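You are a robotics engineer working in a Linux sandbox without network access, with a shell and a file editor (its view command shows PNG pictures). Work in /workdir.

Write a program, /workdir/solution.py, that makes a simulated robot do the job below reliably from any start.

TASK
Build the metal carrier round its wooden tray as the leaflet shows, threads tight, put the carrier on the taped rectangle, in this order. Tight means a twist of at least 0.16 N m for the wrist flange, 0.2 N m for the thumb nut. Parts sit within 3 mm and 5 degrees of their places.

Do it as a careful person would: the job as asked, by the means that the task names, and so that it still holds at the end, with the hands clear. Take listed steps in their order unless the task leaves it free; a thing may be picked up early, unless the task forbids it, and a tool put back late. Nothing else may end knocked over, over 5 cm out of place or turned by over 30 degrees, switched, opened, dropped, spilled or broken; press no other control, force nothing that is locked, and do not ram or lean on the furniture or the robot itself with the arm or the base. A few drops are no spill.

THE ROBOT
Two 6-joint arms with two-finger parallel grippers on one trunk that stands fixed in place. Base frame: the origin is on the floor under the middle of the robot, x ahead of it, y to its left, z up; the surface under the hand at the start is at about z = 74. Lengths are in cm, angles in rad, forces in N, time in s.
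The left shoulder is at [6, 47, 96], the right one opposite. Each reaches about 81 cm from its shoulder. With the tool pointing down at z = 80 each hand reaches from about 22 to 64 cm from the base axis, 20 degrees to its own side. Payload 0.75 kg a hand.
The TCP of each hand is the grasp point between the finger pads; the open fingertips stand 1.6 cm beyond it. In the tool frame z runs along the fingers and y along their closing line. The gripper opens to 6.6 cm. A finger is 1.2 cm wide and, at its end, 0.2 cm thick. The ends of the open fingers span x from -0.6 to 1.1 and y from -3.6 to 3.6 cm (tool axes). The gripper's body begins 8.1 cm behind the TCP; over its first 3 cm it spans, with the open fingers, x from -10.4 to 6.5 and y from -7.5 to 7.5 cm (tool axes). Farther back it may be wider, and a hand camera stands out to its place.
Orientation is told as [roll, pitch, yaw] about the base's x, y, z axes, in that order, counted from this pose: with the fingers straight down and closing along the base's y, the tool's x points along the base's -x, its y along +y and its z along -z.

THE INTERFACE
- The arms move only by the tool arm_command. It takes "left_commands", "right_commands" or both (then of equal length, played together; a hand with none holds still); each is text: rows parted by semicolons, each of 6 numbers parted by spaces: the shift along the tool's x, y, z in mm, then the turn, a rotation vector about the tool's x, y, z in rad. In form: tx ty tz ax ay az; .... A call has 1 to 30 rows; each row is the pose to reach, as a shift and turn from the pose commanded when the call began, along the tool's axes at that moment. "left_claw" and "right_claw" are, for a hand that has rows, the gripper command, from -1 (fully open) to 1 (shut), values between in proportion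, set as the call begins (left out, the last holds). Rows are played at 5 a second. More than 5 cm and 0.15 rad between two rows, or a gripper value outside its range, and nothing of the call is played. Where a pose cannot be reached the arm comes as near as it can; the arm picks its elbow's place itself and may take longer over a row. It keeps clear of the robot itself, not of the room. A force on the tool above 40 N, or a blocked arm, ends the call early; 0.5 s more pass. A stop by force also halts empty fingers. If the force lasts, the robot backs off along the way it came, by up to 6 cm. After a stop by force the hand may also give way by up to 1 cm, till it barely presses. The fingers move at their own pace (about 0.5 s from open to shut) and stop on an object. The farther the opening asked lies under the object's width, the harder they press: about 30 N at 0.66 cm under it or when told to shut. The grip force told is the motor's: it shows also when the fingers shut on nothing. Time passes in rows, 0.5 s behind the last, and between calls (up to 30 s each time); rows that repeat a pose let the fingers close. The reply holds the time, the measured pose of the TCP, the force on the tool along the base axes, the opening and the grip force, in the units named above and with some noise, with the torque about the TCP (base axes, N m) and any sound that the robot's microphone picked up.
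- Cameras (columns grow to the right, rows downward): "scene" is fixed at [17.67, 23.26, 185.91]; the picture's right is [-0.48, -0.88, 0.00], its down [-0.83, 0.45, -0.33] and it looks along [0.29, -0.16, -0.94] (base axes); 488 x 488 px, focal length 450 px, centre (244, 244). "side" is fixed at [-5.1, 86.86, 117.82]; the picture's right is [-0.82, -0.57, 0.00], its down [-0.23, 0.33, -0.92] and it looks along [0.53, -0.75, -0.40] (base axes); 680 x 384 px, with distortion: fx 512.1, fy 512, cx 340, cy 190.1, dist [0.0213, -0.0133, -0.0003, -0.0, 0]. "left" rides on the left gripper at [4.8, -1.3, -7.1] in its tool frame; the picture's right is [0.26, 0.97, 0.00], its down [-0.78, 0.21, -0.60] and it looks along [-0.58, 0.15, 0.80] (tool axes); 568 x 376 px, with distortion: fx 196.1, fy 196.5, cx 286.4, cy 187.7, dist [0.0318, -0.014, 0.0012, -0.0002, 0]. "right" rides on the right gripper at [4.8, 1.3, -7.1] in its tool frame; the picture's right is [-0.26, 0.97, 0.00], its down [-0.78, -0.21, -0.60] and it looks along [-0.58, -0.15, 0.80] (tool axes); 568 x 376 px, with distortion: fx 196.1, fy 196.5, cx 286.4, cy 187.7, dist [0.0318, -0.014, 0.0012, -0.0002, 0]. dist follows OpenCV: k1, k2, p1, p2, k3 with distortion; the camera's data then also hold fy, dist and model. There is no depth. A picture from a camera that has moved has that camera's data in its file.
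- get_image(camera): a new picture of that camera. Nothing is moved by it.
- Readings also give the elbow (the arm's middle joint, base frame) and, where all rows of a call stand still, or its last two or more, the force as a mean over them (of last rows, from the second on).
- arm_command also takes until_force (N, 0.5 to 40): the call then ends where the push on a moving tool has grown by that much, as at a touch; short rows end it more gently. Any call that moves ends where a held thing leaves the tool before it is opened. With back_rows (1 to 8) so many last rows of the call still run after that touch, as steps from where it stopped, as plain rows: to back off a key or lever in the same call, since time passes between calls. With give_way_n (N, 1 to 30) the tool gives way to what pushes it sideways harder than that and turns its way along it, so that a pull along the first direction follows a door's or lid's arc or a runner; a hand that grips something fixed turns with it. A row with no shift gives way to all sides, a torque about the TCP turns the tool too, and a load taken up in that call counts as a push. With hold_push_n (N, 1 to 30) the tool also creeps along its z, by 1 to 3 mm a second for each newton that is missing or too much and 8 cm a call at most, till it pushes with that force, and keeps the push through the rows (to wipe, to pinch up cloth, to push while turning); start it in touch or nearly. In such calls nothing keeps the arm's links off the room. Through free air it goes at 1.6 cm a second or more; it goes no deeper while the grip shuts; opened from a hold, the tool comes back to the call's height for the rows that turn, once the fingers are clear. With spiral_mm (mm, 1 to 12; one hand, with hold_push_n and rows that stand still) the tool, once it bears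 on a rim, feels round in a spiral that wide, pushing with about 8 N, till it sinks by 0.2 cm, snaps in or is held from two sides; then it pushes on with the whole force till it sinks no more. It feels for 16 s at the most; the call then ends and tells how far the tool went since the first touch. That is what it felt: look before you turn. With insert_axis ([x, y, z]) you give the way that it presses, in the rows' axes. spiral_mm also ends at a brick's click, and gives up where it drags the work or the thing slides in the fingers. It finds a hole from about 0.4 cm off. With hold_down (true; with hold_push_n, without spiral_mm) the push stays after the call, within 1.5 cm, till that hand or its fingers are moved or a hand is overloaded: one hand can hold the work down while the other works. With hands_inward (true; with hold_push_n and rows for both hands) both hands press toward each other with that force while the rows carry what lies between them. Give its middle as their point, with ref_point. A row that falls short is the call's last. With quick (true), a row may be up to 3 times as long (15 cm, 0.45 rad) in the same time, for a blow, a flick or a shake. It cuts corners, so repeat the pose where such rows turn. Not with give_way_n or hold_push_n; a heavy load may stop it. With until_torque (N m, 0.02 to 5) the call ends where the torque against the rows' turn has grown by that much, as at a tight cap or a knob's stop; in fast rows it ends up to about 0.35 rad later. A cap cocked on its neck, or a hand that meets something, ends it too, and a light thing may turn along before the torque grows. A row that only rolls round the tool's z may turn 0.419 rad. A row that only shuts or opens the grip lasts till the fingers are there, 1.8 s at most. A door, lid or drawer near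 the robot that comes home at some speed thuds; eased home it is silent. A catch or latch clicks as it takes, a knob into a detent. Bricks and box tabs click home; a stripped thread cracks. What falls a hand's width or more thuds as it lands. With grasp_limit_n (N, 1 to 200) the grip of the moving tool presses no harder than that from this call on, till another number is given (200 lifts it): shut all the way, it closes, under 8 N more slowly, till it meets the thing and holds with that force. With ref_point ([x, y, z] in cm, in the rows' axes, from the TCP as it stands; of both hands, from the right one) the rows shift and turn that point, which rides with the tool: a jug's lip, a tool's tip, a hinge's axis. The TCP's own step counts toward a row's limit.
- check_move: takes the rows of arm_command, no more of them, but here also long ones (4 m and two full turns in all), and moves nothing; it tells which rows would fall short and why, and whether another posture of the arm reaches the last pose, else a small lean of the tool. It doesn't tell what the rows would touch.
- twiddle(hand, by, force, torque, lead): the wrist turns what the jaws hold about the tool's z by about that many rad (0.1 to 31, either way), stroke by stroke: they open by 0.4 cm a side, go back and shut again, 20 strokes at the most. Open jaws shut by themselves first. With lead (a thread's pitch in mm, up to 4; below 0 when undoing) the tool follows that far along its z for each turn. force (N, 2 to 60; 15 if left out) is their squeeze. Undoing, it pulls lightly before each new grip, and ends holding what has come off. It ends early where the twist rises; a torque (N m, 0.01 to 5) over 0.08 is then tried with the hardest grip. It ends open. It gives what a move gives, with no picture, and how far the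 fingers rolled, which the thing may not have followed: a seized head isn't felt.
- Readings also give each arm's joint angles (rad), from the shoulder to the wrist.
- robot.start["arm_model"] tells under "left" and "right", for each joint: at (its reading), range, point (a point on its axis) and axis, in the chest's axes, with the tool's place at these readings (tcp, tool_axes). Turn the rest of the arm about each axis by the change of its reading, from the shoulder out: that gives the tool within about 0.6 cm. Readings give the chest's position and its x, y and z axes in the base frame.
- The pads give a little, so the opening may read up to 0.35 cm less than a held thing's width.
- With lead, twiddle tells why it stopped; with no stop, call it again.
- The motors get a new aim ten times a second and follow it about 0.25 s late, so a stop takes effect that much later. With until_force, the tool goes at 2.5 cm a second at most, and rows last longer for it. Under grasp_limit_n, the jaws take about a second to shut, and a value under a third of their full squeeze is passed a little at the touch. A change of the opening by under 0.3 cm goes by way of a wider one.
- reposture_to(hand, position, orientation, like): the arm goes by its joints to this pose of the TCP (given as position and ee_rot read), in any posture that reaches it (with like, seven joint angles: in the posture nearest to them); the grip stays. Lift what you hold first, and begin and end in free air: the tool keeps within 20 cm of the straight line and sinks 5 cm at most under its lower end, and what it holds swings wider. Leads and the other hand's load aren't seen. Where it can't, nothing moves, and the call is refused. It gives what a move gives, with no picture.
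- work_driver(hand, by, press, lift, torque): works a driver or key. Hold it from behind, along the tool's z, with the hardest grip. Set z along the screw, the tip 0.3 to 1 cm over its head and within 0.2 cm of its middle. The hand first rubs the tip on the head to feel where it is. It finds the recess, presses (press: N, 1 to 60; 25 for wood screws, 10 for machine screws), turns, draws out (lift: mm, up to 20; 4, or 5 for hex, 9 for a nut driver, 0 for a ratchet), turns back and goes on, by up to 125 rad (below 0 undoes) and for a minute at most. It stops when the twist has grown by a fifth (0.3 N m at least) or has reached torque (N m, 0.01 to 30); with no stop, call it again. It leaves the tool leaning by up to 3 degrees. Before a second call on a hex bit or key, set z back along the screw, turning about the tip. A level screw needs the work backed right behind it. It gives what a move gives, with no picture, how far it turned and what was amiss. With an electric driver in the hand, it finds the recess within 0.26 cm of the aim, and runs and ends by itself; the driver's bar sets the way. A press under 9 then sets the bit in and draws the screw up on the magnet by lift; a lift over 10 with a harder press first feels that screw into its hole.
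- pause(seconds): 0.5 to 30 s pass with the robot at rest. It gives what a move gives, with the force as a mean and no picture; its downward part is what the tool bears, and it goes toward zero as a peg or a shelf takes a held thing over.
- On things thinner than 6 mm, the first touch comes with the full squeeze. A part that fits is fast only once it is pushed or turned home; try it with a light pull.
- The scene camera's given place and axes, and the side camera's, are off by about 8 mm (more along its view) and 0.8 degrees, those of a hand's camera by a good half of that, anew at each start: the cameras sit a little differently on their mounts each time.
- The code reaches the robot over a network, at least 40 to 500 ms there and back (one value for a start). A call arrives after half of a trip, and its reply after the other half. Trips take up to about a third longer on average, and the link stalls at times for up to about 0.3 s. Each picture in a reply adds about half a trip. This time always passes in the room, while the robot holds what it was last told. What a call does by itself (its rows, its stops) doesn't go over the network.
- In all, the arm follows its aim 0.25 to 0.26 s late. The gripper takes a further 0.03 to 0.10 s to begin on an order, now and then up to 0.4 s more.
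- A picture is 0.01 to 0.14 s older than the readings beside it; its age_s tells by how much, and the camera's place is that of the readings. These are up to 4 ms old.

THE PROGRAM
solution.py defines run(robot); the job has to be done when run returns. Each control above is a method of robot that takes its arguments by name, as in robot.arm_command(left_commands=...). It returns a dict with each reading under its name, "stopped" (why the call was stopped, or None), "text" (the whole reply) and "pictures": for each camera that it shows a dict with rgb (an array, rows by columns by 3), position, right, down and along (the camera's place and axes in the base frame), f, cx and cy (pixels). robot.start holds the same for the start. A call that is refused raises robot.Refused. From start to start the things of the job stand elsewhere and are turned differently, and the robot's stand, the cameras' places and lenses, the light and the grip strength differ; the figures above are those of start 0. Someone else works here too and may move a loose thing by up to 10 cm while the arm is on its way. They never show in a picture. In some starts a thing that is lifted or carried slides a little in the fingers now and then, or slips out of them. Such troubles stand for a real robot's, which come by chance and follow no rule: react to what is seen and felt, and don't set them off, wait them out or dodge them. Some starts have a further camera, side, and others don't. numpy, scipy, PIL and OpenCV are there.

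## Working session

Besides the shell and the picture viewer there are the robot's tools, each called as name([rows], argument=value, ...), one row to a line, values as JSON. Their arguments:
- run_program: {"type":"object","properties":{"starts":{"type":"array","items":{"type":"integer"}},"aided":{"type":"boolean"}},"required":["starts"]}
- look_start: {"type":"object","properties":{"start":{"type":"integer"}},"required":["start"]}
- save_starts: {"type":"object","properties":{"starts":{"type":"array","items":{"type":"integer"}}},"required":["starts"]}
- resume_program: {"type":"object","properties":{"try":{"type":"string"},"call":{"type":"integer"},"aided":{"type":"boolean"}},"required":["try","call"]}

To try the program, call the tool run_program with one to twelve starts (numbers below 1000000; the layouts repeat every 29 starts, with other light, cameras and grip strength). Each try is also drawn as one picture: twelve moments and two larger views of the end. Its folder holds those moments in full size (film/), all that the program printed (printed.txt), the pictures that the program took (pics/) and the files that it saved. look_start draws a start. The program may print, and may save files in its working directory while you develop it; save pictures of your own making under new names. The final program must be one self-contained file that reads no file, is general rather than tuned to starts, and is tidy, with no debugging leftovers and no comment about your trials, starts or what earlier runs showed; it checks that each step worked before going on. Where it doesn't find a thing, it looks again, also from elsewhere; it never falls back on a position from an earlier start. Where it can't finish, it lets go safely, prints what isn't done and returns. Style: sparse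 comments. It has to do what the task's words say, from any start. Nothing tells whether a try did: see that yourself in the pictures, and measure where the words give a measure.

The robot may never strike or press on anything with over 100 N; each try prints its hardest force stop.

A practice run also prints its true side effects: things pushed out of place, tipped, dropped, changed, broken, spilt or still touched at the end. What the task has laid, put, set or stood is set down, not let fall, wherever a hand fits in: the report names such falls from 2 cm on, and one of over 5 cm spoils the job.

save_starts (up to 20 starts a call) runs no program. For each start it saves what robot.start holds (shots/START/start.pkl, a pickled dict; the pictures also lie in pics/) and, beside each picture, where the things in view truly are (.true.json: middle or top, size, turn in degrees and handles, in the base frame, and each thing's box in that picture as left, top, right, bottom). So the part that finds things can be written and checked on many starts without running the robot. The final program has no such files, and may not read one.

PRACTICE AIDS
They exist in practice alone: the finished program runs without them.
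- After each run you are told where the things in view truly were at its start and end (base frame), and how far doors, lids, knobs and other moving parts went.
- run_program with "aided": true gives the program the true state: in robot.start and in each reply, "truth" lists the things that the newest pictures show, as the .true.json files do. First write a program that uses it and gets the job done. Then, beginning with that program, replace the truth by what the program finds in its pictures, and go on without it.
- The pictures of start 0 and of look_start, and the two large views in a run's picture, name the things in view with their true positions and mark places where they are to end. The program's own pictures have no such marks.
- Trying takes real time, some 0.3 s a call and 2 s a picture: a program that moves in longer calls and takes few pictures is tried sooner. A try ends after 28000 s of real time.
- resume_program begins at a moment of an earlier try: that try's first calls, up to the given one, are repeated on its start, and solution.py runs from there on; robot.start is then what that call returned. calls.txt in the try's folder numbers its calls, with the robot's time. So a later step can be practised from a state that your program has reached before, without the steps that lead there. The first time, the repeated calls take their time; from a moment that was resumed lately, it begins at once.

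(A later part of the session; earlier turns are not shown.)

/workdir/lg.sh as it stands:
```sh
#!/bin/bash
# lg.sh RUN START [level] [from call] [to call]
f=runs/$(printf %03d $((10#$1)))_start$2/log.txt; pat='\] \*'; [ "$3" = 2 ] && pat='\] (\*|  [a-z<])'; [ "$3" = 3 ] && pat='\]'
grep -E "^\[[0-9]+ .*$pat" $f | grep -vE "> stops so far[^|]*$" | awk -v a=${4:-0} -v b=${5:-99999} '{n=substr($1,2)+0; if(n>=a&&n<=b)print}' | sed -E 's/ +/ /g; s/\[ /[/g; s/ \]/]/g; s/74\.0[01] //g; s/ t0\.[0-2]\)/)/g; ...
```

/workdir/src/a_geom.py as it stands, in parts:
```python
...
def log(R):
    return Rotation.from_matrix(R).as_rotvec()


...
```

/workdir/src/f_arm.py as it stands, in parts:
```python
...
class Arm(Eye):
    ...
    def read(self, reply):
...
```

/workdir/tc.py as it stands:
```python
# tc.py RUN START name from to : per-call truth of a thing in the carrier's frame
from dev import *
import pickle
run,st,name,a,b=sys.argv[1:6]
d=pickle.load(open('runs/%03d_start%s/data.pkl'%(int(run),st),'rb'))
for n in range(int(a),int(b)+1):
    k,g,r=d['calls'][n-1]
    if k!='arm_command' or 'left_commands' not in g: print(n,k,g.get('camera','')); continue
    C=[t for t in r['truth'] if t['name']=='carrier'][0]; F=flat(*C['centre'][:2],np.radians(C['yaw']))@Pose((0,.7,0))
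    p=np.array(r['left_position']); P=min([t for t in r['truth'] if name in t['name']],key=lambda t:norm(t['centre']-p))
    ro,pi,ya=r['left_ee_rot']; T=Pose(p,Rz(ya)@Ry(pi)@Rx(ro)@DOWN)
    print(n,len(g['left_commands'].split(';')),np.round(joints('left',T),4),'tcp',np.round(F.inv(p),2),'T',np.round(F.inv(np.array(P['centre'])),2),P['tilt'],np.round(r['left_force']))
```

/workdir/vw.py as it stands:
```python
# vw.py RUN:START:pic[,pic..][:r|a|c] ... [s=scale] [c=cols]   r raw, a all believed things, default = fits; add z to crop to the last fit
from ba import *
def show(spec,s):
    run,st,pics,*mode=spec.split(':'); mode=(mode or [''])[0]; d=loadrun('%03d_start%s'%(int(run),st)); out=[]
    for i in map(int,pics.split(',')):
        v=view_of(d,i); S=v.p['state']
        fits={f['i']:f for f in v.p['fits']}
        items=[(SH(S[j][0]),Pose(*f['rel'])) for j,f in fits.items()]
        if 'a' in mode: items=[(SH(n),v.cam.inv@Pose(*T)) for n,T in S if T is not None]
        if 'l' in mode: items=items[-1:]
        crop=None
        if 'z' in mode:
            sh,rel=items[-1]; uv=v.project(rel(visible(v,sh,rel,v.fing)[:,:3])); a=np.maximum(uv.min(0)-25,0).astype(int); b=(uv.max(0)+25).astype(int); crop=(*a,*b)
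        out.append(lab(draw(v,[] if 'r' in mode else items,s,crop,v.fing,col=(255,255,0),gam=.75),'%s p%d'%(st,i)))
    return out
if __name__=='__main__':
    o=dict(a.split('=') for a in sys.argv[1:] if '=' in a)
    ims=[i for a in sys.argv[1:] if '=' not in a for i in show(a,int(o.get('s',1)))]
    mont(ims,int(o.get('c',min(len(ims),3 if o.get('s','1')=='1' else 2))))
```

View /workdir/v/a.png

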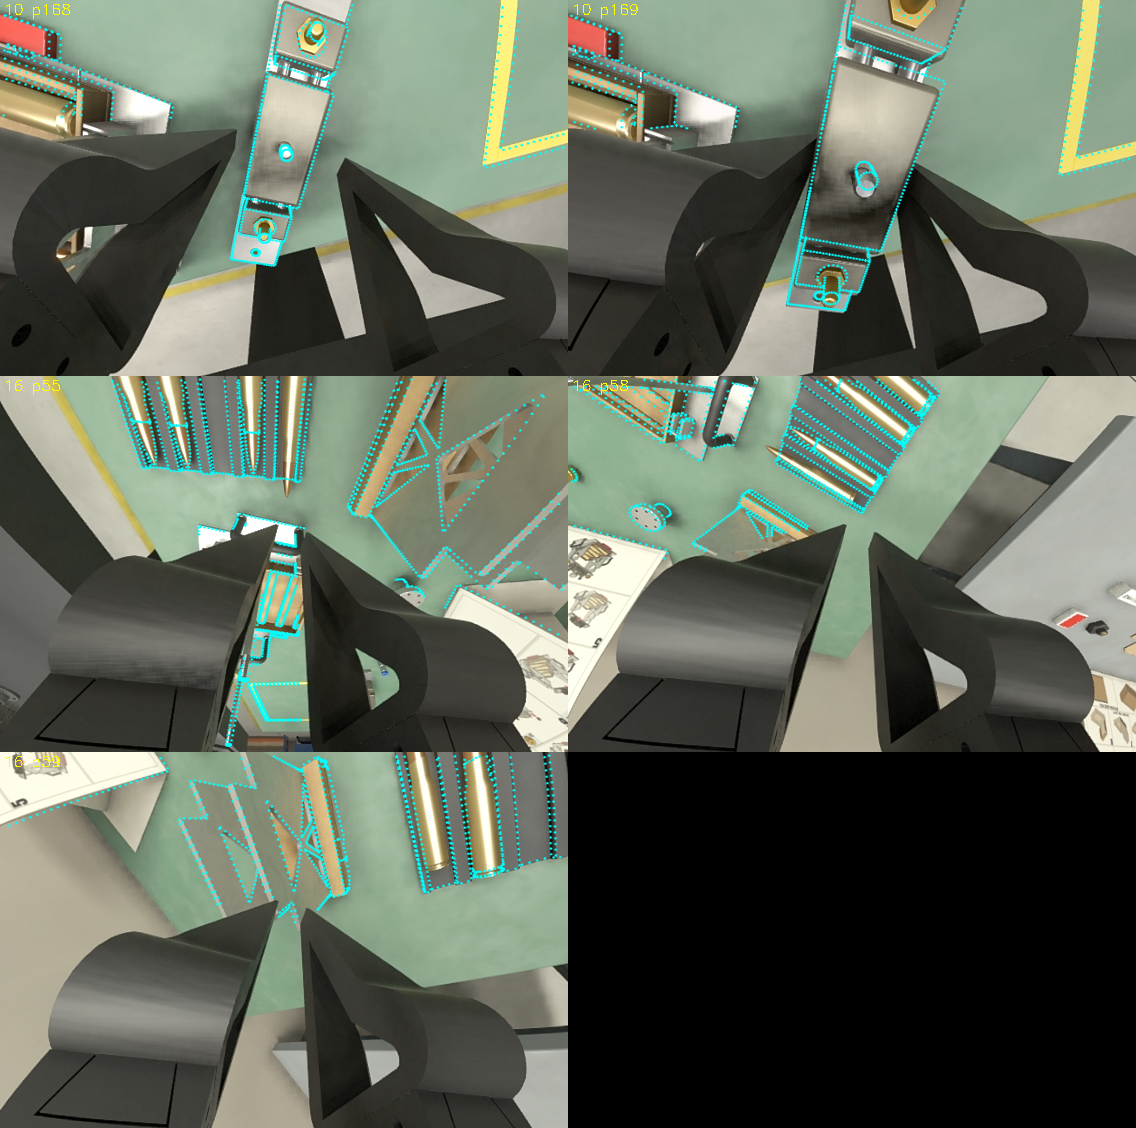

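```bash
cd /workdir && sed -n '/def nut_shape/,/def cartridge_shape/p' src/c_parts.py | head -70; W=200 ./lg.sh 15 20 1 | tail -14; python tc.py 15 10 flange 1095 1104; python tc.py 15 20 flange 1 99999 | awk '{k=$NF" "$(NF-1)" "$(NF-2)" "$(NF-3)" "$(NF-4); if(k!=p)print; p=k}' | tail -12
```

```text
def nut_shape(r=1.26, z=1.5, hole=0.34, under=0.55):
    S = round_shape(r, z, BRASS)
    S.post(0, (under, z), r, ends=(0.5, 1))
    S.ring((0, 0, z), hole, 1.5)
    return S


def flange_shape(r=2.1, z=3.6, under=2.6, stem=1.12):
    S = round_shape(r, z, GREY)
    S.post(0, (under, z), r, 0.6, ends=(0.4, 1))
    S.post(0, (0, under), stem, 0.5, ends=(0.4, 0))
    return S


def coupler_shape(r=0.77, z=2.9, sleeve=1.25, neck=0.67, collar=0.75, under=2.62, hole=0.32):
    S = round_shape(r, z, BLUE)
    S.post(0, (0, sleeve), r, 0.6, ends=(0.6, 0.3))
    S.post(0, (sleeve, under), neck, 0.6, ends=(0, 0))
    S.post(0, (under, z), collar, ends=(1, 1))
    S.ring((0, 0, z), hole)
    return S


def tape_shape(x=16.5, y=12.5, band=1.2):
    S = Shape()
    S.loop(oblong(x, y, 0))
    S.loop(oblong(x - band, y - band, 0))
    corners = oblong(x - band / 2, y - band / 2, 0)
    S.paint(np.linspace(corners, np.roll(corners, 1, 0), 7), TAPE)
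    return S


def leaflet_shape(y=21.0, run=15.3, z=25.4):
    S = Shape()
    corners = np.array([(0, -y, 0), (0, y, 0), (run, y, z), (run, -y, z)], float)
    S.loop(corners)
    S.solid(np.r_[corners + 0.1 * EX, [(2 * run, -y, 0), (2 * run, y, 0)]])
    for t in np.arange(0, 1, 0.125):
        S.bulk((t * run, 2 * run), (-y, y), (0, (t + 0.125) * z))
    rim = corners.mean(0) + (corners - corners.mean(0)) * 0.93
    S.paint(np.linspace(rim, np.roll(rim, 1, 0), 6), WHITE, 2)
    S.paint(grid([-2], np.linspace(-19, 19, 8), [0]), GROUND, 1)
    return S


TIP = vec(0.43, 0, 1.5)


@functools.cache
def finger_shape(width):
    S = Shape()
    for s in SIDES:
        def at(x, z, out=0.0):
            return vec(x, s * (width / 2 + 0.1 - 0.107 * z + out), z)
        S.line(at(0.89, 1.5), at(-0.04, 1.5), 2)
        S.line(at(-0.04, 1.5), at(-2.29, -4.5))
        S.line(at(0.3, -0.21), at(-1.49, -5), 0.6)
        S.line(at(0.3, -0.21), at(1.07, -4.16), 0.6)
        S.line(at(0.89, 1.5, 0.3), at(1.65, -2.35, 1.6))
        S.solid([at(x, z, out) for xs, z, thick in (((-0.04, 0.89), 1.5, 0.3), ((-3.04, 2.8), -6.5, 3.1))
                 for x in xs for out in (0, thick)])
    return S


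@functools.cache
def hand_shape(width):
    """What hides things from the other cameras."""
    S = Shape().add(finger_shape(width), Pose())
    S.block((-3.5, 6.5), (-7.5, 7.5), (-12, -6.5), 0)
    S.block((-10.4, 3.5), (-3.5, 3.5), (-24, -8.5), 0)
[1008 1636s p231] * wrench nut 0.19 True T[-9.65 -0.01 16.9] y-114 t0 H17.7 t0
[1019 1655s p233] * wrench nut 0.38 True T[9.73 -0.03 16.9] y149 t0 H17.7 t0
[1020 1655s p234] * STEP 8 the flange
[1020 1655s p234] * take left flange (62.18 12.00 y-0.3) lean35 skew0 cost1.3
[1031 1675s p236] * TROUBLE the flange has slipped out check_hold<go<travel<set_down<carry<relay<<genexpr><fetch<install<persist
[1044 1696s p242] * take left flange (69.18 14.66 73.99 y2.1) lean45 skew0 cost3.1
[1047 1700s p243] * TROUBLE the flange is not where it should be measure<come_to<grasp<take<carry<relay<<genexpr><fetch<install<persist
[1049 1702s p244] * take left flange (69.77 15.22 73.96 y0.7) lean45 skew0 cost3.3
[1052 1713s p245] * TROUBLE the flange is not where it should be measure<come_to<grasp<take<carry<relay<<genexpr><fetch<install<persist
[1068 1740s p253] * take left flange (68.86 14.22 73.97 y0.3) lean45 skew0 cost3.1
[1070 1744s p254] * TROUBLE the flange is not where it should be measure<come_to<grasp<take<carry<relay<<genexpr><fetch<install<persist
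[1086 1762s p262] * take left flange (69.23 14.80 y0.1) lean45 skew0 cost3.2
[1089 1771s p263] * TROUBLE the flange is not where it should be measure<come_to<grasp<take<carry<relay<<genexpr><fetch<install<persist
[1093 1776s p265] * take left flange (69.32 14.89 73.98 y-0.0) lean45 skew0 cost3.2
1095 2 [ 0.216  1.057  0.971 -0.339  0.467 -2.488] tcp [ 36.45 -14.99   2.87] T [ 35.17 -16.24   1.8 ] 0 [12. -3. -3.]
1096 5 [ 0.216  1.056  0.97  -0.335  0.467 -2.482] tcp [ 36.43 -15.     2.89] T [ 35.09 -16.29   1.8 ] 0 [ 3.  0. -1.]
1097 11 [ 0.216  0.98   0.981 -0.281  0.532 -2.539] tcp [ 36.3  -14.98   6.8 ] T [ 35.03 -16.21   5.8 ] 0 [12. -4. -7.]
1098 get_image left
1099 16 [ 0.262  0.827  1.121 -0.387  1.051 -1.67 ] tcp [33.18 -4.75  8.32] T [ 32.31 -10.06   1.6 ] 67 [-14.   2.   0.]
1100 3 [ 0.26   0.828  1.112 -0.375  1.045 -1.679] tcp [33.24 -5.07  8.49] T [ 32.31 -10.06   1.6 ] 67 [ 2. -1. -4.]
1101 5 [ 0.272  0.608  1.245 -0.37   1.149 -1.547] tcp [31.62 -1.82 16.25] T [ 32.31 -10.06   1.6 ] 67 [19. -5. -2.]
1102 get_image left
1103 10 [ 0.401  0.527  1.267 -0.496  0.905 -2.232] tcp [26.96 -8.75 22.11] T [ 32.31 -10.06   1.6 ] 67 [20. -8.  0.]
1104 get_image left
1 20 [-0.691 -0.315  1.966 -0.007  1.492  0.008] tcp [-68.13 -14.31  29.98] T [-13.82  18.35   1.8 ] 0 [9. 7. 5.]awk: cmd. line:1: (FILENAME=- FNR=2) fatal: attempt to access field -1
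Traceback (most recent call last):
  File "/workdir/tc.py", line 12, in <module>
    print(n,len(g['left_commands'].split(';')),np.round(joints('left',T),4),'tcp',np.round(F.inv(p),2),'T',np.round(F.inv(np.array(P['centre'])),2),P['tilt'],np.round(r['left_force']))
    ~~~~~^^^^^^^^^^^^^^^^^^^^^^^^^^^^^^^^^^^^^^^^^^^^^^^^^^^^^^^^^^^^^^^^^^^^^^^^^^^^^^^^^^^^^^^^^^^^^^^^^^^^^^^^^^^^^^^^^^^^^^^^^^^^^^^^^^^^^^^^^^^^^^^^^^^^^^^^^^^^^^^^^^^^^^^^^^^^^^^
BrokenPipeError: [Errno 32] Broken pipe
```

```bash
cd /workdir && cat src/b_shape.py; grep -n "def hand_balls" -A32 src/c_parts.py
```

```text
# ---------------------------------------------------------------- shapes

GROUND, WARM, BRASS, RED, BLUE, GREY, WHITE, DARK, TAPE, OTHER = range(10)
SIDES = (-1, 1)


def circle(c, r, n, axis=EZ):
    u = unit(np.cross(axis, EY if abs(axis[1]) < 0.9 else EX))
    t = np.arange(n)[:, None] * 2 * PI / n
    return np.asarray(c, float) + r * (np.cos(t) * u + np.sin(t) * np.cross(axis, u))


def oblong(x, y, z):
    return np.array([(-x, -y, z), (x, -y, z), (x, y, z), (-x, y, z)], float)


class Shape:
    """A rigid thing: edges and colours for the cameras, solids that hide things, boxes to keep clear of."""
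    FACES = 12

    def __init__(self):
        self.lines, self.cones, self.cache = [], [], {}
        self.solids, self.boxes, self.spots = np.zeros((0, self.FACES, 4)), np.zeros((0, 2, 3)), np.zeros((0, 5))

    def line(self, a, b, w=1.0, n1=(0, 0, 0), n2=(0, 0, 0)):
        self.lines.append(np.r_[a, b, n1, n2, w].astype(float))

    def loop(self, pts, w=1.0, normal=(0, 0, 0)):
        for a, b in zip(pts, np.roll(pts, -1, 0)):
            self.line(a, b, w, normal, normal)

    def ring(self, c, r, w=1.0, axis=EZ):
        self.loop(circle(c, r * 1.006, 20, axis), w)

    def solid(self, pts, w=0.0):
        pts = np.asarray(pts, float)
        eq = ConvexHull(pts).equations
        eq = eq[np.unique(eq.round(4) + 0.0, axis=0, return_index=True)[1]]
        self.solids = np.r_[self.solids, [np.r_[eq, np.tile([0, 0, 0, -1.0], (self.FACES - len(eq), 1))]]]
        on = np.abs(pts @ eq[:, :3].T + eq[:, 3]) < 1e-3
        for i, j in itertools.combinations(range(len(pts)), 2) if w else ():
            faces = np.flatnonzero(on[i] & on[j])
            if len(faces) == 2:
                self.line(pts[i], pts[j], w, eq[faces[0], :3], eq[faces[1], :3])

    def block(self, x, y, z, w=1.0):
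        self.solid(grid(x, y, z), w)

    def cone(self, a, b, ra, rb=None, w=1.0, ends=(0, 0)):
        a, b, rb = vec(*a), vec(*b), rb or ra
        axis = unit(b - a)
        self.solid(np.r_[circle(a, ra * 0.98, 10, axis), circle(b, rb * 0.98, 10, axis)])
        self.cones.append((a, b, ra, rb, w))
        for c, r, e in ((a, ra, ends[0]), (b, rb, ends[1])):
            if e:
                self.ring(c, r, e, axis)

    def post(self, x, z, r, w=1.0, ends=(0, 1)):
        self.cone((x, 0, z[0]), (x, 0, z[1]), r, r, w, ends)

    def bulk(self, x, y, z):
        ends = np.c_[x, y, z]
        self.boxes = np.r_[self.boxes, [[ends.mean(0), np.abs(ends[1] - ends[0]) / 2]]]

    def paint(self, pts, colour, w=1.0):
        pts = np.asarray(pts, float).reshape(-1, 3)
        self.spots = np.r_[self.spots, np.c_[pts, np.tile([colour, w / len(pts)], (len(pts), 1))]]

    def add(self, other, at):
        """Takes in another shape that stands at a pose within this one."""
        self.lines += [np.r_[at(L[:3]), at(L[3:6]), at.R @ L[6:9], at.R @ L[9:12], L[12]] for L in other.lines]
        self.cones += [(at(a), at(b), *rest) for a, b, *rest in other.cones]
        faces = other.solids[..., :3] @ at.R.T
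        self.solids = np.r_[self.solids, np.dstack([faces, other.solids[..., 3] - faces @ at.p])]
        self.spots = np.r_[self.spots, np.c_[at(other.spots[:, :3]), other.spots[:, 3:] * (1, 0.2)]]
        return self

    def edges(self, eye, step):
        """Points, directions and weights of the edges that face the eye."""
        if step not in self.cache:
            out = [np.zeros((0, 13))]
            for L in self.lines:
                d = L[3:6] - L[:3]
                n = max(1, int(round(norm(d) / step)))
                rest = np.r_[unit(d), L[6:12], L[12] * min(1.0, norm(d) / n / step)]
                out.append(np.c_[L[:3] + (np.arange(n)[:, None] + 0.5) / n * d, np.tile(rest, (n, 1))])
            self.cache[step] = np.vstack(out)
        E = self.cache[step]
        f1, f2 = (np.sum((eye - E[:, :3]) * E[:, i:i + 3], 1) for i in (6, 9))
        crease = (np.minimum(f1, f2) > 0) & (np.abs(f1 - f2) > 1e-9)
        out = [np.c_[E[:, :6], E[:, 12] * np.where(crease, 0.6, 1)][np.maximum(f1, f2) >= 0]]
        for a, b, ra, rb, w in self.cones:
            axis, length = unit(b - a), norm(b - a)
            along = (eye - a) @ axis
            off = eye - a - along * axis
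            c = (ra + (rb - ra) * along / length) / (norm(off) + 1e-9)
            if w and abs(c) < 0.95:
                n = max(1, int(round(length / step)))
                t = (np.arange(n)[:, None] + 0.5) / n
                for s in SIDES:
                    r = c * unit(off) + s * np.sqrt(1 - c * c) * skew(axis) @ unit(off)
                    d = b + rb * r - a - ra * r
                    rest = np.r_[unit(d), w * min(1.0, length / n / step)]
                    out.append(np.c_[a + ra * r + t * d, np.tile(rest, (n, 1))])
        return np.vstack(out)

    def hides(self, eye, pts, margin):
        """Which points lie behind or inside this shape, seen from the eye."""
        S = self.solids.astype(np.float32)
        at_eye = (S[:, :, :3] @ eye + S[:, :, 3] - margin).astype(np.float32)
        rate = S[:, :, :3] @ (pts - eye).T.astype(np.float32)
        rate[np.abs(rate) < 1e-7] = 1e-7
        t = -at_eye[:, :, None] / rate
        enter, leave = np.where(rate < 0, t, 0).max(1), np.where(rate > 0, t, 1).min(1)
        return (np.minimum(leave, 1) > np.maximum(enter, 0)).any(0)

    def balls(self):
        """Centres and radii of balls that cover the boxes."""
        if "balls" not in self.cache:
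            out = []
            for middle, half in self.boxes:
                r = np.clip(half.min(), 0.15, 1.5)
                span = np.maximum(half - r, 0)
                pts = middle + grid(*(np.linspace(-s, s, 1 + int(np.ceil(2 * s / 2.2))) for s in span))
                out.append(np.c_[pts, np.full(len(pts), r)])
            self.cache["balls"] = np.vstack(out)
        return self.cache["balls"]
216:def hand_balls(hand, width):
217-    """Balls that cover the hand in the tool's frame, with more to spare the farther back they lie."""
218-    out = []
219-    for back in (0.15, 0.55, 1.1, 1.8, 2.7, 3.9, 5.5, 7.3):
220-        r = 0.15 + 0.17 * back
221-        for s, x in itertools.product(SIDES, np.linspace(r - 0.04 - 0.375 * back, 0.89 + 0.2 * back - r, 3)):
222-            out.append((x, s * (width / 2 - 0.06 + 0.107 * back + r), 1.5 - back, r + 0.12 * max(back - 2, 0)))
223-    side = 1.3 * SIGN[hand]
224-    return np.r_[out, grid((-1.3, 1.3), np.linspace(-6, 6, 7), [-9.2], [2.2]), grid([0], (-2.5, 2.5), [-11.5], [3.6]),
225-                 grid((-8.7, -6, -3.5), (-1.2, 1.2), [-11.5], [2.9]), grid([0], [0], (-15, -18, -21), [3.9]),
226-                 [(5.3, side, -8.3, 2.0), (3.6, side, -9.6, 2.2)]]
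```

```bash
cd /workdir && cat > slips.py <<'E'
import glob,re,os
for f in sorted(glob.glob('runs/*/log.txt')):
    L=open(f).read().splitlines()
    for i,l in enumerate(L):
        if 'left the tool' in l or ('slipped out' in l and 'left the tool' not in L[i-1]):
            prev=[x for x in L[:i] if '* take' in x]
            print(f.split('/')[1], re.sub(' +',' ',l)[:75],'|',re.sub(' +',' ',prev[-1])[:50] if prev else '')
E
python slips.py; for s in 4 5 6 7 8 9 10 12 13 14 16 20; do echo $s $(grep -c '\* take' runs/015_start$s/log.txt) $(grep -c 'slipped out' runs/015_start$s/log.txt); done; sed -n '/^def round_shape/,/^def nut_shape/p;/^def cartridge_shape/,/^def pad/p' src/c_parts.py
```

```text
008_start12 [277 608s p77] <arm_command> stopped in row 11 (left hand): the held thing  | [270 595s p76] * take left cartridge (37.33 15.50 
008_start12  raise Trouble(f"the {thing.name} has slipped out") | [270 595s p76] * take left cartridge (37.33 15.50 
008_start12 <run_path>.Trouble: the cartridge has slipped out | [270 595s p76] * take left cartridge (37.33 15.50 
009_start10 [405 792s p114] <arm_command> stopped in row 11 (left hand): the held thing | [398 780s p113] * take left cartridge (35.86 15.79
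009_start10  raise Trouble(f"the {thing.name} has slipped out") | [398 780s p113] * take left cartridge (35.86 15.79
009_start10 <run_path>.Trouble: the cartridge has slipped out | [398 780s p113] * take left cartridge (35.86 15.79
009_start23 [73 139s p30] <arm_command> stopped in row 9 (left hand): the held thing le | [64 121s p28] * take left tray (37.59 18.49 74.00 
011_start33 [563 1025s p16] <arm_command> stopped in row 10 (left hand): the held thing | 
011_start33 [742 1302s p39] <arm_command> stopped in row 9 (left hand): the held thing  | [603 1087s p21] * take left nut (29.63 0.52 74.01 
014_start12 [217 437s p77] <arm_command> stopped in row 10 (left hand): the held thing  | [209 420s p76] * take left cartridge (37.98 41.55 
014_start12  raise Trouble(f"the {thing.name} has slipped out") | [209 420s p76] * take left cartridge (37.98 41.55 
014_start12 <run_path>.Trouble: the cartridge has slipped out | [209 420s p76] * take left cartridge (37.98 41.55 
014_start14 [238 456s p63] * TROUBLE the plate has slipped out check_hold<go<travel<bri | [226 429s p61] * take left plate (54.14 30.52 75.0
014_start14  raise Trouble(f"the {thing.name} has slipped out") | [226 429s p61] * take left plate (54.14 30.52 75.0
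014_start14 <run_path>.Trouble: the plate has slipped out | [226 429s p61] * take left plate (54.14 30.52 75.0
014_start16 [273 499s p81] <arm_command> heard: thud | stopped in row 12 (left hand): t | [264 480s p79] * take left cartridge (32.58 41.28 
014_start16  raise Trouble(f"the {thing.name} has slipped out") | [264 480s p79] * take left cartridge (32.58 41.28 
014_start16 <run_path>.Trouble: the cartridge has slipped out | [264 480s p79] * take left cartridge (32.58 41.28 
014_start4 [306 562s p84] <arm_command> stopped in row 11 (left hand): the held thing  | [296 537s p83] * take left plate (65.05 44.14 75.0
014_start4  raise Trouble(f"the {thing.name} has slipped out") | [296 537s p83] * take left plate (65.05 44.14 75.0
014_start4 <run_path>.Trouble: the plate has slipped out | [296 537s p83] * take left plate (65.05 44.14 75.0
014_start6 [248 509s p74] * TROUBLE the cartridge has slipped out check_hold<sight<ali | [238 487s p72] * take left cartridge (31.50 32.01 
014_start6  raise Trouble(f"the {thing.name} has slipped out") | [238 487s p72] * take left cartridge (31.50 32.01 
014_start6 <run_path>.Trouble: the cartridge has slipped out | [238 487s p72] * take left cartridge (31.50 32.01 
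015_start10 [1099 1875s p265] <arm_command> stops so far: 5, the hardest at 40 N | stop | [1087 1853s p263] * take left flange (74.48 32.80 
015_start10  raise Trouble(f"the {thing.name} has slipped out") | [1087 1853s p263] * take left flange (74.48 32.80 
015_start10 <run_path>.Trouble: the flange has slipped out | [1087 1853s p263] * take left flange (74.48 32.80 
015_start12 [315 606s p97] <arm_command> stopped in row 10 (left hand): the held thing  | [306 585s p96] * take left cartridge (34.63 41.66 
015_start12 [564 1052s p176] <arm_command> stopped in row 11 (left hand): the held thin | [554 1028s p175] * take left nut (46.23 28.97 74.0
015_start16 [165 316s p55] <arm_command> stopped in row 10 (left hand): the held thing  | [152 290s p53] * take left cartridge (42.59 39.63 
015_start20 [1031 1675s p236] <arm_command> heard: thud | stops so far: 2, the hardest  | [1020 1655s p234] * take left flange (62.18 12.00 
015_start4 [642 1138s p151] <arm_command> stopped in row 6 (left hand): the held thing | [482 828s p130] * take left nut (29.94 -0.03 73.99
4 19 0
5 21 0
6 25 0
7 15 0
8 19 0
9 21 0
10 18 3
12 22 2
13 11 0
14 1 0
16 6 1
20 20 1
def cartridge_shape():
    S = Shape()
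    S.cone((-6.8, 0, 0), (-6.68, 0, 0), 1.0, ends=(1.5, 0.5))
    S.cone((-6.25, 0, 0), (0.72, 0, 0), 1.04, 0.93, ends=(1, 0))
    S.cone((0.72, 0, 0), (1.6, 0, 0), 0.93, 0.7)
    S.cone((1.6, 0, 0), (3.04, 0, 0), 0.7, ends=(0, 1.5))
    S.cone((3.04, 0, 0), (4.3, 0, 0), 0.65, 0.6)
    S.cone((4.3, 0, 0), (5.5, 0, 0), 0.6, 0.47)
    S.cone((5.5, 0, 0), (6.8, 0, 0), 0.47, 0.05, w=2)
    S.bulk((-6.8, 2), (-1, 1), (-1, 1))
    S.bulk((2, 6.8), (-0.6, 0.6), (-0.6, 0.6))
    S.paint(grid((-6, -4, -2, 0, 2, 4, 5), (-0.45, 0.45), [0.3]), WARM)
    return S


def pad_shape(x=7.22, y=8.5, z=1.02, floor=0.3, rib=0.54):
def round_shape(r, z, colour):
    S = Shape()
    S.bulk((-r, r), (-r, r), (0, z))
    S.paint(circle((0, 0, z), 0.6 * r, 6), colour, 2)
    S.paint(circle((0, 0, z), r + 0.9, 10), GROUND, 1)
    return S


def nut_shape(r=1.26, z=1.5, hole=0.34, under=0.55):
```

```bash
cd /workdir && python vw.py 15:20:242,244,241:r 15:10:265:r s=1 c=2; python tc.py 15 20 flange 1028 1033;  W=200 ./lg.sh 15 20 3 1031 1049 | grep -v "sh0.00" | cut -c1-150 | head -40
```

```text
1028 5 [0.554 0.955 1.132 0.276 0.456 2.562] tcp [ 2.65 22.74  3.43] T [ 1.76 23.65  1.8 ] 0 [ 2. -1.  1.]
1029 12 [0.552 0.884 1.124 0.245 0.521 2.595] tcp [ 2.67 23.08  7.6 ] T [ 1.88 23.99  6.  ] 1 [ 7. -4. -8.]
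1030 get_image left
1031 23 [0.552 0.737 0.956 0.15  0.818 2.719] tcp [ 2.55 23.54 20.63] T [-2.65 31.41  1.8 ] 180 [ 5. -4.  3.]
1032 4 [0.551 0.735 0.959 0.154 0.814 2.715] tcp [ 2.57 23.55 20.69] T [-2.65 31.41  1.8 ] 180 [13. -8. -3.]
1033 6 [0.592 0.453 1.309 0.161 0.849 2.473] tcp [ 2.53 14.92 23.63] T [-2.65 31.41  1.8 ] 180 [ 17. -10.   1.]
[1031 1675s p236] <arm_command> heard: thud | stops so far: 2, the hardest at 40 N | stopped in row 9 (left hand): the held thing left the tool; the c
[1031 1675s p236] * TROUBLE the flange has slipped out check_hold<go<travel<set_down<carry<relay<<genexpr><fetch<install<persist
[1034 1678s p237] hunt 236 flange NO {}
[1036 1680s p238] hunt 237 flange NO {}
[1038 1682s p239] hunt 238 flange NO {}
[1040 1684s p240] hunt 239 flange NO {}
[1042 1690s p241] hunt 240 flange (69.04 14.63 y-0.0) {}
[1044 1696s p242] 241 left flange sh0.71 ti0.89 pa0.60 off0.4 d [0.15 0.04 -0.01] [0. -0. 2.7]
[1044 1696s p242] * take left flange (69.18 14.66 73.99 y2.1) lean45 skew0 cost3.1
[1047 1700s p243] 242 left flange sh0.35 ti0.99 pa1.00 off3.1 d [0.84 -0.22 0.01] [-0. -0. 0.1]
[1047 1700s p243] 242 left flange sh0.39 ti1.00 pa1.00 off0.9 d [1.04 -0.11 -0.03] [-0. -0. 0.1]
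[1047 1700s p243] * TROUBLE the flange is not where it should be measure<come_to<grasp<take<carry<relay<<genexpr><fetch<install<persist
[1049 1702s p244] 243 left flange sh0.49 ti1.00 pa1.00 off2.3 d [0.56 0.48 -0.03] [0. -0. -0.]
[1049 1702s p244] 243 left flange sh0.63 ti0.90 pa1.00 off0.8 d [0.67 0.64 -0.03] [0. 0. -0.]
[1049 1702s p244] * take left flange (69.77 15.22 73.96 y0.7) lean45 skew0 cost3.3
```

View /workdir/v/a.png

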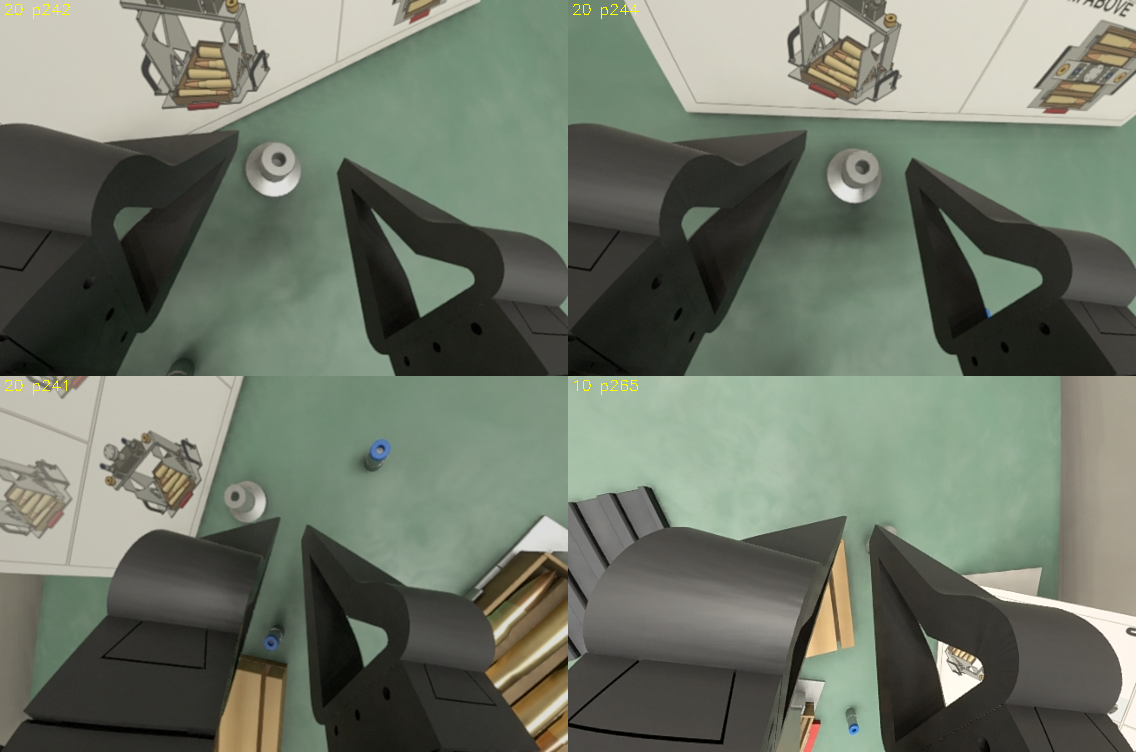

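```bash
cd /workdir && cat ba.py | head -50; cat t2.py | head -40; cat cl.py
```

```text
from dev import *
import inspect
from scipy.spatial import cKDTree
MAKE=dict(leaflet=leaflet_shape,rectangle=tape_shape,carrier=carrier_shape,tray=tray_shape,pad=pad_shape,rack=rack_shape,head=head_shape,flange=flange_shape,nut=nut_shape,coupler=coupler_shape,cartridge=cartridge_shape,plate=plate_shape)
_S={}
def SH(n):
    if n not in _S: _S[n]=MAKE[n]()
    return _S[n]
def loadrun(r):
    d=pickle.load(open(f'/workdir/runs/{r}/data.pkl','rb')); d['run']=r
    return d
def view_of(d,i):
    p=dict(d['pics'][i]); p['rgb']=cv2.imdecode(p['rgb'],1); v=View(p); v.p=p; v.i=i; v.run=d['run']
    x=d['x'][p['cam']] if 0 else p['x']
    m=Pose(*p['mount']).nudged(x[6:])
    v.mount=m
    v.cam=m if p['cam']=='scene' else chain(p['cam'],p['q']+x[:6])[0]@m
    v.fing=[] if p['cam']=='scene' else [(finger_shape(round(p['width'],1)),m.inv,0.12)]
    return v
def others_of(v,skip,rel=None):
    out=list(v.fing)
    fix=Pose() if rel is None else rel@(v.cam.inv@Pose(*v.p['state'][skip][1])).inv
    for j,(n,T) in enumerate(v.p['state']):
        if T is not None and j!=skip and len(SH(n).solids) and norm(T[0]-v.cam.p)<50: out.append((SH(n),fix@v.cam.inv@Pose(*T),0.06))
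    return out
def collect(runs,name,far=28,part=.3):
    out=[]
    for r in runs:
        d=loadrun(r)
        for i,p in enumerate(d['pics']):
            fs={f['i']:f for f in p['fits'] if p['state'][f['i']][0]==name and f['part']>part and f['share']>.5 and norm(f['rel'][0])<far}
            if fs and p['cam']!='scene':
                v=view_of(d,i)
                for f in fs.values():
                    rel=Pose(*f['rel']); out.append([v,rel,others_of(v,f['i'],rel)])
    return out
def dims(make): return {k:p.default for k,p in inspect.signature(make).parameters.items()}
def bundle(items,make,free=None,D=None,sig=(2,1.5,1,1,1),sd=0.3,px=2.5,prior=(.15,.15,.15,.006),fixed=(),zprior=.08):
    D0={**dims(make),**(D or {})}; D=dict(D0); free=[k for k in (free or D) if k not in fixed]; n=len(free); r0=[it[1] for it in items]
    for s in sig:
        sh=make(**D); shs=[make(**{**D,k:D[k]+1e-3}) for k in free]
        H=np.zeros((n+6*len(items),)*2); b=np.zeros(len(H)); rms=[]
        for i,(v,rel,oth) in enumerate(items):
            E=visible(v,sh,rel,oth,px); sl=slice(n+6*i,n+6*i+6)
            R=both(rel.R); pr=R@np.diag([1/.5**2,1/.5**2,1/zprior**2,1/prior[3]**2,1/prior[3]**2,1/.03**2])@R.T
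            H[sl,sl]+=pr; b[sl]-=pr@rel.minus(r0[i])
            if len(E)<5: continue
            r,w,J,share=matches(v,E,rel,s); w=w/s**2*.5
            eye=rel.inv.p
            step=round(0.1*1.5**round(np.log(max(px*max(norm(rel.p),9)/v.f[0],0.1)/0.1)/np.log(1.5)),3)
from dry import *
def mk(s):
    st=start(s); L=layout(s)
    class R: start=st; Refused=ValueError
    B=Job(R()); rect=L['rectangle'][0]; x,y=rect.p[:2]
    B.table=vec((x-15.3,y-31),(x+55.5,y-31),(x+55.5,y+97),(x-15.3,y+97)); cnt={}
    for t in B.things:
        if t.name in L:
            T=L[t.name][cnt.get(t.name,0)]; cnt[t.name]=cnt.get(t.name,0)+1
            if t.name=='pad' and T.R[1,0]>0: T=T@Pose(R=Rz(PI))
            t.stand(T)
    B.leaflet.stand(flat(x+36,y+30,0)); return B
if __name__=='__main__':
  for s in range(29):
    B=mk(s); arm=B.left; out=[]
    for c in B.cartridges:
        room=B.room(arm,c,width=2.9); best=[]
        for sk in (0,6,12,18):
            G=Grips([(x, 0, -0.08) for x in (-0.8, -2, -3.2, 0.2)], ENDS, LEANS, 1.85, 2.9, 1.6, vec(0.43, 0, 1.3),(-sk,sk))
            u=B.usable(arm,c,G,c.pose); best.append(len(u.cost))
        if best[0]<8: out.append((B.cartridges.index(c),best,round(float(min(box_gaps(boxes_of([(p.shape,p.pose)]),c.pose(vec((-3,0,9),(0,0,9))),0) for p in B.plates)),1)))
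    print(s,out,'tray',len(B.usable(arm,B.tray,GRIPS['tray'],B.tray.pose).cost))
# cl.py RUN START from to : calls with width, force, position
import sys,pickle,numpy as np
d=pickle.load(open('/workdir/runs/%03d_start%s/data.pkl'%(int(sys.argv[1]),sys.argv[2]),'rb'))
for i in range(int(sys.argv[3]),int(sys.argv[4])+1):
    k,a,r=d['calls'][i-1]
    if k=='get_image': print(i,'pic',a['camera']); continue
    h='left' if 'left_commands' in a else 'right'
    rows=a[h+'_commands'].split(';'); last=np.array(rows[-1].split(),float)
    print(i,'%.1f'%r['time'],h[0],len(rows),np.round(last[:3]).astype(int),{k.replace(h+'_',''):round(v,2) for k,v in a.items() if 'commands' not in k} or '',np.round(r[h+'_position'],1),'w%.2f g%.0f'%(r[h+'_gripper_width'],r[h+'_finger_force']),np.round(r[h+'_force']).astype(int),(r['stopped'] or '')[:70],r.get('heard') or '')
```

```bash
cd /workdir && cat dry.py; cat dev.py | head -40; sed -n '/^def carrier_shape/,/^def cartridge_shape/p' src/c_parts.py; sed -n '/^def plate_shape/,/^def round_shape/p' src/c_parts.py
```

```text
# kinematic dry run of the planners on the true layouts
from dev import *
import lay,ba,traceback
from lay import layout,panel,put,uv
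def dry(s,verbose=False,jitter=0,seed=0):
    st=start(s); L=layout(s); log_=[]; rs=np.random.default_rng(seed)
    class R: start=st; Refused=ValueError
    B=Job(R()); rect=L['rectangle'][0]; x,y=rect.p[:2]
    B.table=vec((x-15.3,y-31),(x+55.5,y-31),(x+55.5,y+97),(x-15.3,y+97))
    cnt={}
    for t in B.things:
        if t.name in L:
            T=L[t.name][cnt.get(t.name,0)]; cnt[t.name]=cnt.get(t.name,0)+1
            if t.name=='pad' and T.R[1,0]>0: T=T@Pose(R=Rz(PI))
            t.stand(T)
    B.leaflet.stand(flat(x+36,y+30,0))
    if jitter:
        t=B.loose()[rs.integers(6)]; sp=B.free_spots(t); d=norm(sp.p-t.pose.p,axis=1); sp=sp[(d<10)&(d>4)]
        if len(sp.p): t.stand(sp[rs.integers(len(sp.p))])
    stat=dict(rows=0,maxs=0)
    for a in B.arms:
        a.cov=a.cov*1e-3
        a.learn=lambda:None
        def play(aims,opening=None,a=a,**o):
            stat['rows']+=len(aims.p)+2.5; a.aim=aims[-1]
            if opening is not None: a.width=opening if opening>0 else a.pending; a.squeeze=30*(opening==0)
            return True
        def follow(legs,step=3.2,free=True,a=a,f=a.follow,**o):
            assert all(np.isfinite(l).all() for l in legs); f(legs,step,False); a.q=legs[-1][-1]; stat['maxs']=max(stat['maxs'],stretch(a.name,chain(a.name,np.vstack(legs))[0]).max()); return True
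        a.play=play; a.follow=follow
    def come_to(arm,thing,grip,f=B.come_to):
        arm.pending=grip.width; R=grip.held.R
        log_.append('%s:%s%s%s'%(arm.name[0].upper(),thing.name[:4],'/%d'%round(np.degrees(np.arcsin(R[2,0]))) if abs(R[2,0])>.01 else '','s%d'%round(np.degrees(grip.skew))+('e%.0f'%abs(grip.pose(grip.pad)[1])) if grip.skew and thing.name!='carrier' else '')+'(%.0f)'%grip.cost); f(arm,thing,grip)
    B.come_to=come_to; B.picture=lambda e:None; B.spot=B.measure=lambda *a,**k:True; B.review=lambda:None; B.confirm=lambda t:True
    B.screw=B.tighten=lambda *a:None; B.click=lambda a,s:setattr(a,"snapped",True) or True; B.prepare=lambda:None; B.feel=lambda *a:None
    shots=[]; trails=[]
    def snap(n):
        im=panel(rect,[(t.name,t.pose) for t in B.placed()],'%d %s'%(s,n))
        for T in trails: put(im,*T,col=(0,0,255),fill=False)
        trails.clear(); shots.append(im)
    def sd(arm,target,f=B.set_down): trails.append((B.holding(arm).name,target)); f(arm,target)
    B.set_down=sd
    def rec(tr): log_.append('!'+str(tr)); raise tr
    B.recover=rec
    t0=time.process_time()
    try:
        for n,f in B.steps():
            f(); log_.append('|')
            if n=='room for building': log_.append('S2(%.0f,%.0f,%.0f)'%(*B.carrier.pose.p[:2],np.degrees(B.carrier.pose.yaw)))
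            if n in('room for building','the couplers'): snap(n)
    except Exception as e:
        log_.append('FAIL '+n+' '+repr(e)); snap('fail')
        if not isinstance(e,Trouble) or verbose: traceback.print_exc()
    print(s,'cpu %.0f t %.0f maxs %.1f'%(time.process_time()-t0,stat['rows']*.2,stat['maxs']),' '.join(log_).replace('| |','|'),flush=True)
    return shots,B
if __name__=='__main__':
    from multiprocessing import Pool
    S=[int(a) for a in sys.argv[1:]] or range(29)
    def one(s): return dry(s,len(S)==1)[0]
    with Pool(2) as P: out=P.map(one,S,1)
    mont([i for o in out for i in (o+o)[:2]],4 if len(S)<15 else 6,'v/a.png',1 if len(S)<15 else .8)
import pickle,json,sys,glob,time
for _f in sorted(glob.glob('/workdir/src/[a-k]_*.py')): exec(compile(open(_f).read(),_f,'exec'))
from mont import mont,lab
np.set_printoptions(precision=3,suppress=True,linewidth=200)
def draw(view,items,s=3,crop=None,others=(),col=(0,0,255),gam=1):
    im=cv2.resize(view.rgb[:,:,::-1],None,fx=s,fy=s,interpolation=cv2.INTER_CUBIC); allv=[np.zeros((0,2))]
    if gam!=1: im=(255*(im/255.)**gam).astype(np.uint8)
    for sh,rel in items:
        E=visible(view,sh,rel,[(a,b,-0.02) for a,b in items if b is not rel]+list(others),px=3)
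        uv=(view.project(rel(E[:,:3]))+.5)*s-.5; allv.append(uv)
        for u in uv: cv2.circle(im,(int(u[0]*8),int(u[1]*8)),5,col,-1,cv2.LINE_AA,3)
    if isinstance(crop,str):
        uv=np.vstack(allv); a=np.maximum(uv.min(0)-10*s,0).astype(int); b=(uv.max(0)+10*s).astype(int); im=im[a[1]:b[1],a[0]:b[0]]
    elif crop: im=im[crop[1]*s:crop[3]*s,crop[0]*s:crop[2]*s]
    return np.ascontiguousarray(im)
def rectify(view,rel,xr,yr,z,ppc=40,axes=(0,1,2),grid=True):
    xs=np.arange(xr[0],xr[1],1/ppc); ys=np.arange(yr[1],yr[0],-1/ppc)
    P=np.zeros((len(ys),len(xs),3)); P[...,axes[0]]=xs; P[...,axes[1]]=ys[:,None]; P[...,axes[2]]=z
    uv=view.project(P@rel.R.T+rel.p).astype(np.float32)
    im=cv2.remap(np.ascontiguousarray(view.rgb[:,:,::-1]),uv[...,0],uv[...,1],cv2.INTER_CUBIC)
    if grid:
      for x in range(int(np.ceil(xr[0])),int(xr[1])+1):
        u=int(round((x-xr[0])*ppc)); cv2.putText(im,str(x),(u-6,12),0,.4,(0,255,255),1)
        for y in range(int(np.ceil(yr[0])),int(yr[1])+1):
            v=int(round((yr[1]-y)*ppc)); cv2.drawMarker(im,(u,v),(255,0,255),0,5)
      for y in range(int(np.ceil(yr[0])),int(yr[1])+1): cv2.putText(im,str(y),(0,int((yr[1]-y)*ppc)+4),0,.4,(0,255,255),1)
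    return im
def tpose(t):
    T=flat(*t.get('centre',t.get('top'))[:2],np.radians(t['yaw']))
    return T@Pose((0,.7,0)) if t['name']=='carrier' else T
def start(s): return pickle.load(open(f'/workdir/shots/{s}/start.pkl','rb'))
def carrier_shape(x=10.6, y=9.38, win_x=5.54, win_y=7.84, ear_x=13.6, ear_y=4.48, post=3.8, bar=0.56, rod=0.29,
                  stop=1.35, tab=0.68, jaw=2.5, gap=0.22, flare=0.36, cheek=0.61, face=0.35):
    S = Shape()
    S.block((-4, 4), (-10.8, -y), (0, tab))
    S.bulk((-x, x), (-10.8, y), (0, FRAME))
    for s in SIDES:
        for xs, ys in (((s * win_x, s * x), (-y, y)), ((-win_x, win_x), (s * win_y, s * y)),
                       ((s * x, s * ear_x), (-ear_y, ear_y))):
            S.loop(grid(xs, ys, [face])[[0, 1, 3, 2]])
        S.block((-3, 3), (s * 9.1, s * 9.35), (FRAME, stop))
        S.post(s * ROD, (FRAME, ROD_TOP - 0.2), rod, ends=(0.5, 0))
        S.cone((s * ROD, 0, ROD_TOP - 0.2), (s * ROD, 0, ROD_TOP), rod, 0.2, ends=(0, 1))
        S.cone((s * HANDLE, 0.8 - post, HANDLE_Z), (s * HANDLE, post - 0.8, HANDLE_Z), bar)
        S.bulk((-3, 3), (s * 9.1, s * 9.35), (0, stop))
        S.bulk((s * ROD - 0.3, s * ROD + 0.3), (-0.3, 0.3), (0, ROD_TOP))
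        S.bulk((s * HANDLE - 0.5, s * HANDLE + 0.5), (-4.3, 4.3), (HANDLE_Z - 0.5, HANDLE_Z + 0.5))
        for t in SIDES:
            S.bulk((s * HANDLE - 0.6, s * HANDLE + 0.6), (t * 3.2, t * 4.4), (0, HANDLE_Z))
            S.cone((s * HANDLE, t * post, 0.8), (s * HANDLE, t * post, HANDLE_Z - 0.8), bar)
            S.bulk((s * SLOT - cheek, s * SLOT + cheek), (t * 4.6, t * 7.1), (0, jaw))
            S.block((s * SLOT - cheek, s * SLOT + cheek), (t * 6.82, t * 7.03), (FRAME, jaw))
            for k in SIDES:
                S.solid([(s * SLOT + k * dx, t * dy, z) for dy in (4.6, 6.65)
                         for dx, z in ((gap, FRAME), (cheek, FRAME), (flare, jaw), (cheek, jaw))], 1)
    S.paint(grid((-3, -1.5, 0, 1.5, 3), [-10.1], [tab]), RED, 1.5)
    S.paint(grid((-9.5, -6.6, 6.6, 9.5), (-8, -3, 3, 8), [FRAME]), GREY, 1.5)
    S.paint(grid((-HANDLE, HANDLE), (-2.5, 0, 2.5), [HANDLE_Z]), DARK, 0.5)
    return S


def tray_shape(x=7.3, y=8.9, z=2.2, wall=0.31, floor=0.42, rib=0.98, rib_half=0.545, rib_x=6.85):
    S = Shape()
    S.block((-x, x), (-y, y), (0, floor), 0)
    S.bulk((-x, x), (-y, y), (0, floor))
    for outline in (oblong(x, y, z), oblong(x - wall, y - wall, z), oblong(x, y, 0)):
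        S.loop(outline)
    for s in SIDES:
        for xs, ys in (((s * x, s * (x - wall)), (-y, y)), ((-x, x), (s * y, s * (y - wall)))):
            S.block(xs, ys, (0, z), 0)
            S.bulk(xs, ys, (0, z))
        for middle in (0.5 * s * PITCH, 1.5 * s * PITCH):
            S.block((-rib_x, rib_x), (middle - rib_half, middle + rib_half), (floor, rib))
        S.block((-rib_x, rib_x), (s * (2.5 * PITCH - rib_half), s * (y - wall)), (floor, rib))
    S.paint(grid((-6, -2, 2, 6), (-7.6, -2.5, 2.5, 7.6), [1.5]), WARM, 2)
    S.paint(np.r_[grid((-9, 9), (-6, 0, 6), [0]), grid((-5, 0, 5), (-10.6, 10.6), [0])], GROUND, 0.7)
    return S


def cartridge_shape():
def plate_shape(x=0.2, y=6.6, z=15.0, shoulder=12.36, tab=4.0, a=3.48, az=11.58, bz=7.0, sill=2.17, c=1.45, cz=5.8,
                d=2.1, e=5.57, f=0.5, fz=6.7):
    S = Shape()
    for ys, zs in (((-y, y), (0, shoulder)), ((-tab, tab), (shoulder, z))):
        S.block((-x, x), ys, zs, 0)
        S.bulk((-x, x), ys, zs)
    half = [(y, 0), (y, shoulder), (tab, shoulder), (tab, z)]
    outline = half + [(-u, v) for u, v in half[::-1]]
    holes = [[(-a, az), (a, az), (0, bz)], [(-c, sill), (c, sill), (0, cz)]]
    holes += [[(s * d, sill), (s * e, sill), (s * f, fz)] for s in SIDES]
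    for s in SIDES:
        S.loop([(s * x, u, v) for u, v in outline])
        for hole in holes:
            S.loop([(s * x, u, v) for u, v in hole], 0.5, s * EX)
    for u, v in outline:
        S.line((-x, u, v), (x, u, v), 2)
    return S


def rack_shape(x=4.5, y=7.03, z=2.7, board=0.9, slot=2.5, gap=0.25):
    S = Shape()
    S.block((-x, x), (-y, y), (0, board))
    S.bulk((-x, x), (-y, y), (0, z))
    for xs in ((-x, -slot - gap), (gap - slot, slot - gap), (slot + gap, x)):
        S.block(xs, (-y, y), (board, z))
    S.paint(grid((-3.5, 0, 3.5), (-6, -2, 2, 6), [z]), WARM, 2)
    S.paint(np.r_[grid((-6.5, 6.5), (-5, 0, 5), [0]), grid((-3, 3), (-9, 9), [0])], GROUND, 0.7)
    return S


def head_shape(x=10.8, y=1.97, bar=0.68, hole=0.34, body_x=3.52, body_y=1.81, body=3.26, k0=4.49, k1=6.56, ky=1.63,
               kz=2.86, nut=0.71, nut_z=3.16, nipple=0.34, nipple_z=4.3, stud=0.3, stud_z=4.6):
    S = Shape()
    S.block((-x, x), (-y, y), (0, bar))
    S.block((-body_x, body_x), (-body_y, body_y), (bar, body))
    S.post(0, (body, stud_z), stud, ends=(0.5, 1))
    S.bulk((-x, x), (-y, y), (0, bar))
    S.bulk((-k1, k1), (-body_y, body_y), (0, body))
    for s in SIDES:
        S.ring((s * ROD, 0, bar), hole, 2)
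        S.block((s * k0, s * k1), (-ky, ky), (bar, kz))
        S.post(s * NIPPLE, (nut_z, nipple_z), nipple)
        S.ring((s * NIPPLE, 0, nut_z), nut)
    for u in (-NIPPLE, 0, NIPPLE):
        S.bulk((u - 0.35, u + 0.35), (-0.35, 0.35), (body, stud_z))
    S.paint(grid((-NIPPLE, NIPPLE), [0], [nut_z + 0.3]), BRASS, 0.6)
    S.paint(grid((-9.5, -8, 8, 9.5), (-1.1, 1.1), [bar]), GREY, 1)
    S.paint(grid((-3, -1, 1, 3), (-1, 1), [body]), OTHER, 1)
    S.paint(np.r_[grid((-8, -3, 3, 8), (-4.5, 4.5), [0]), grid((-12.5, 12.5), [0], [0])], GROUND, 1)
    return S


def round_shape(r, z, colour):
```

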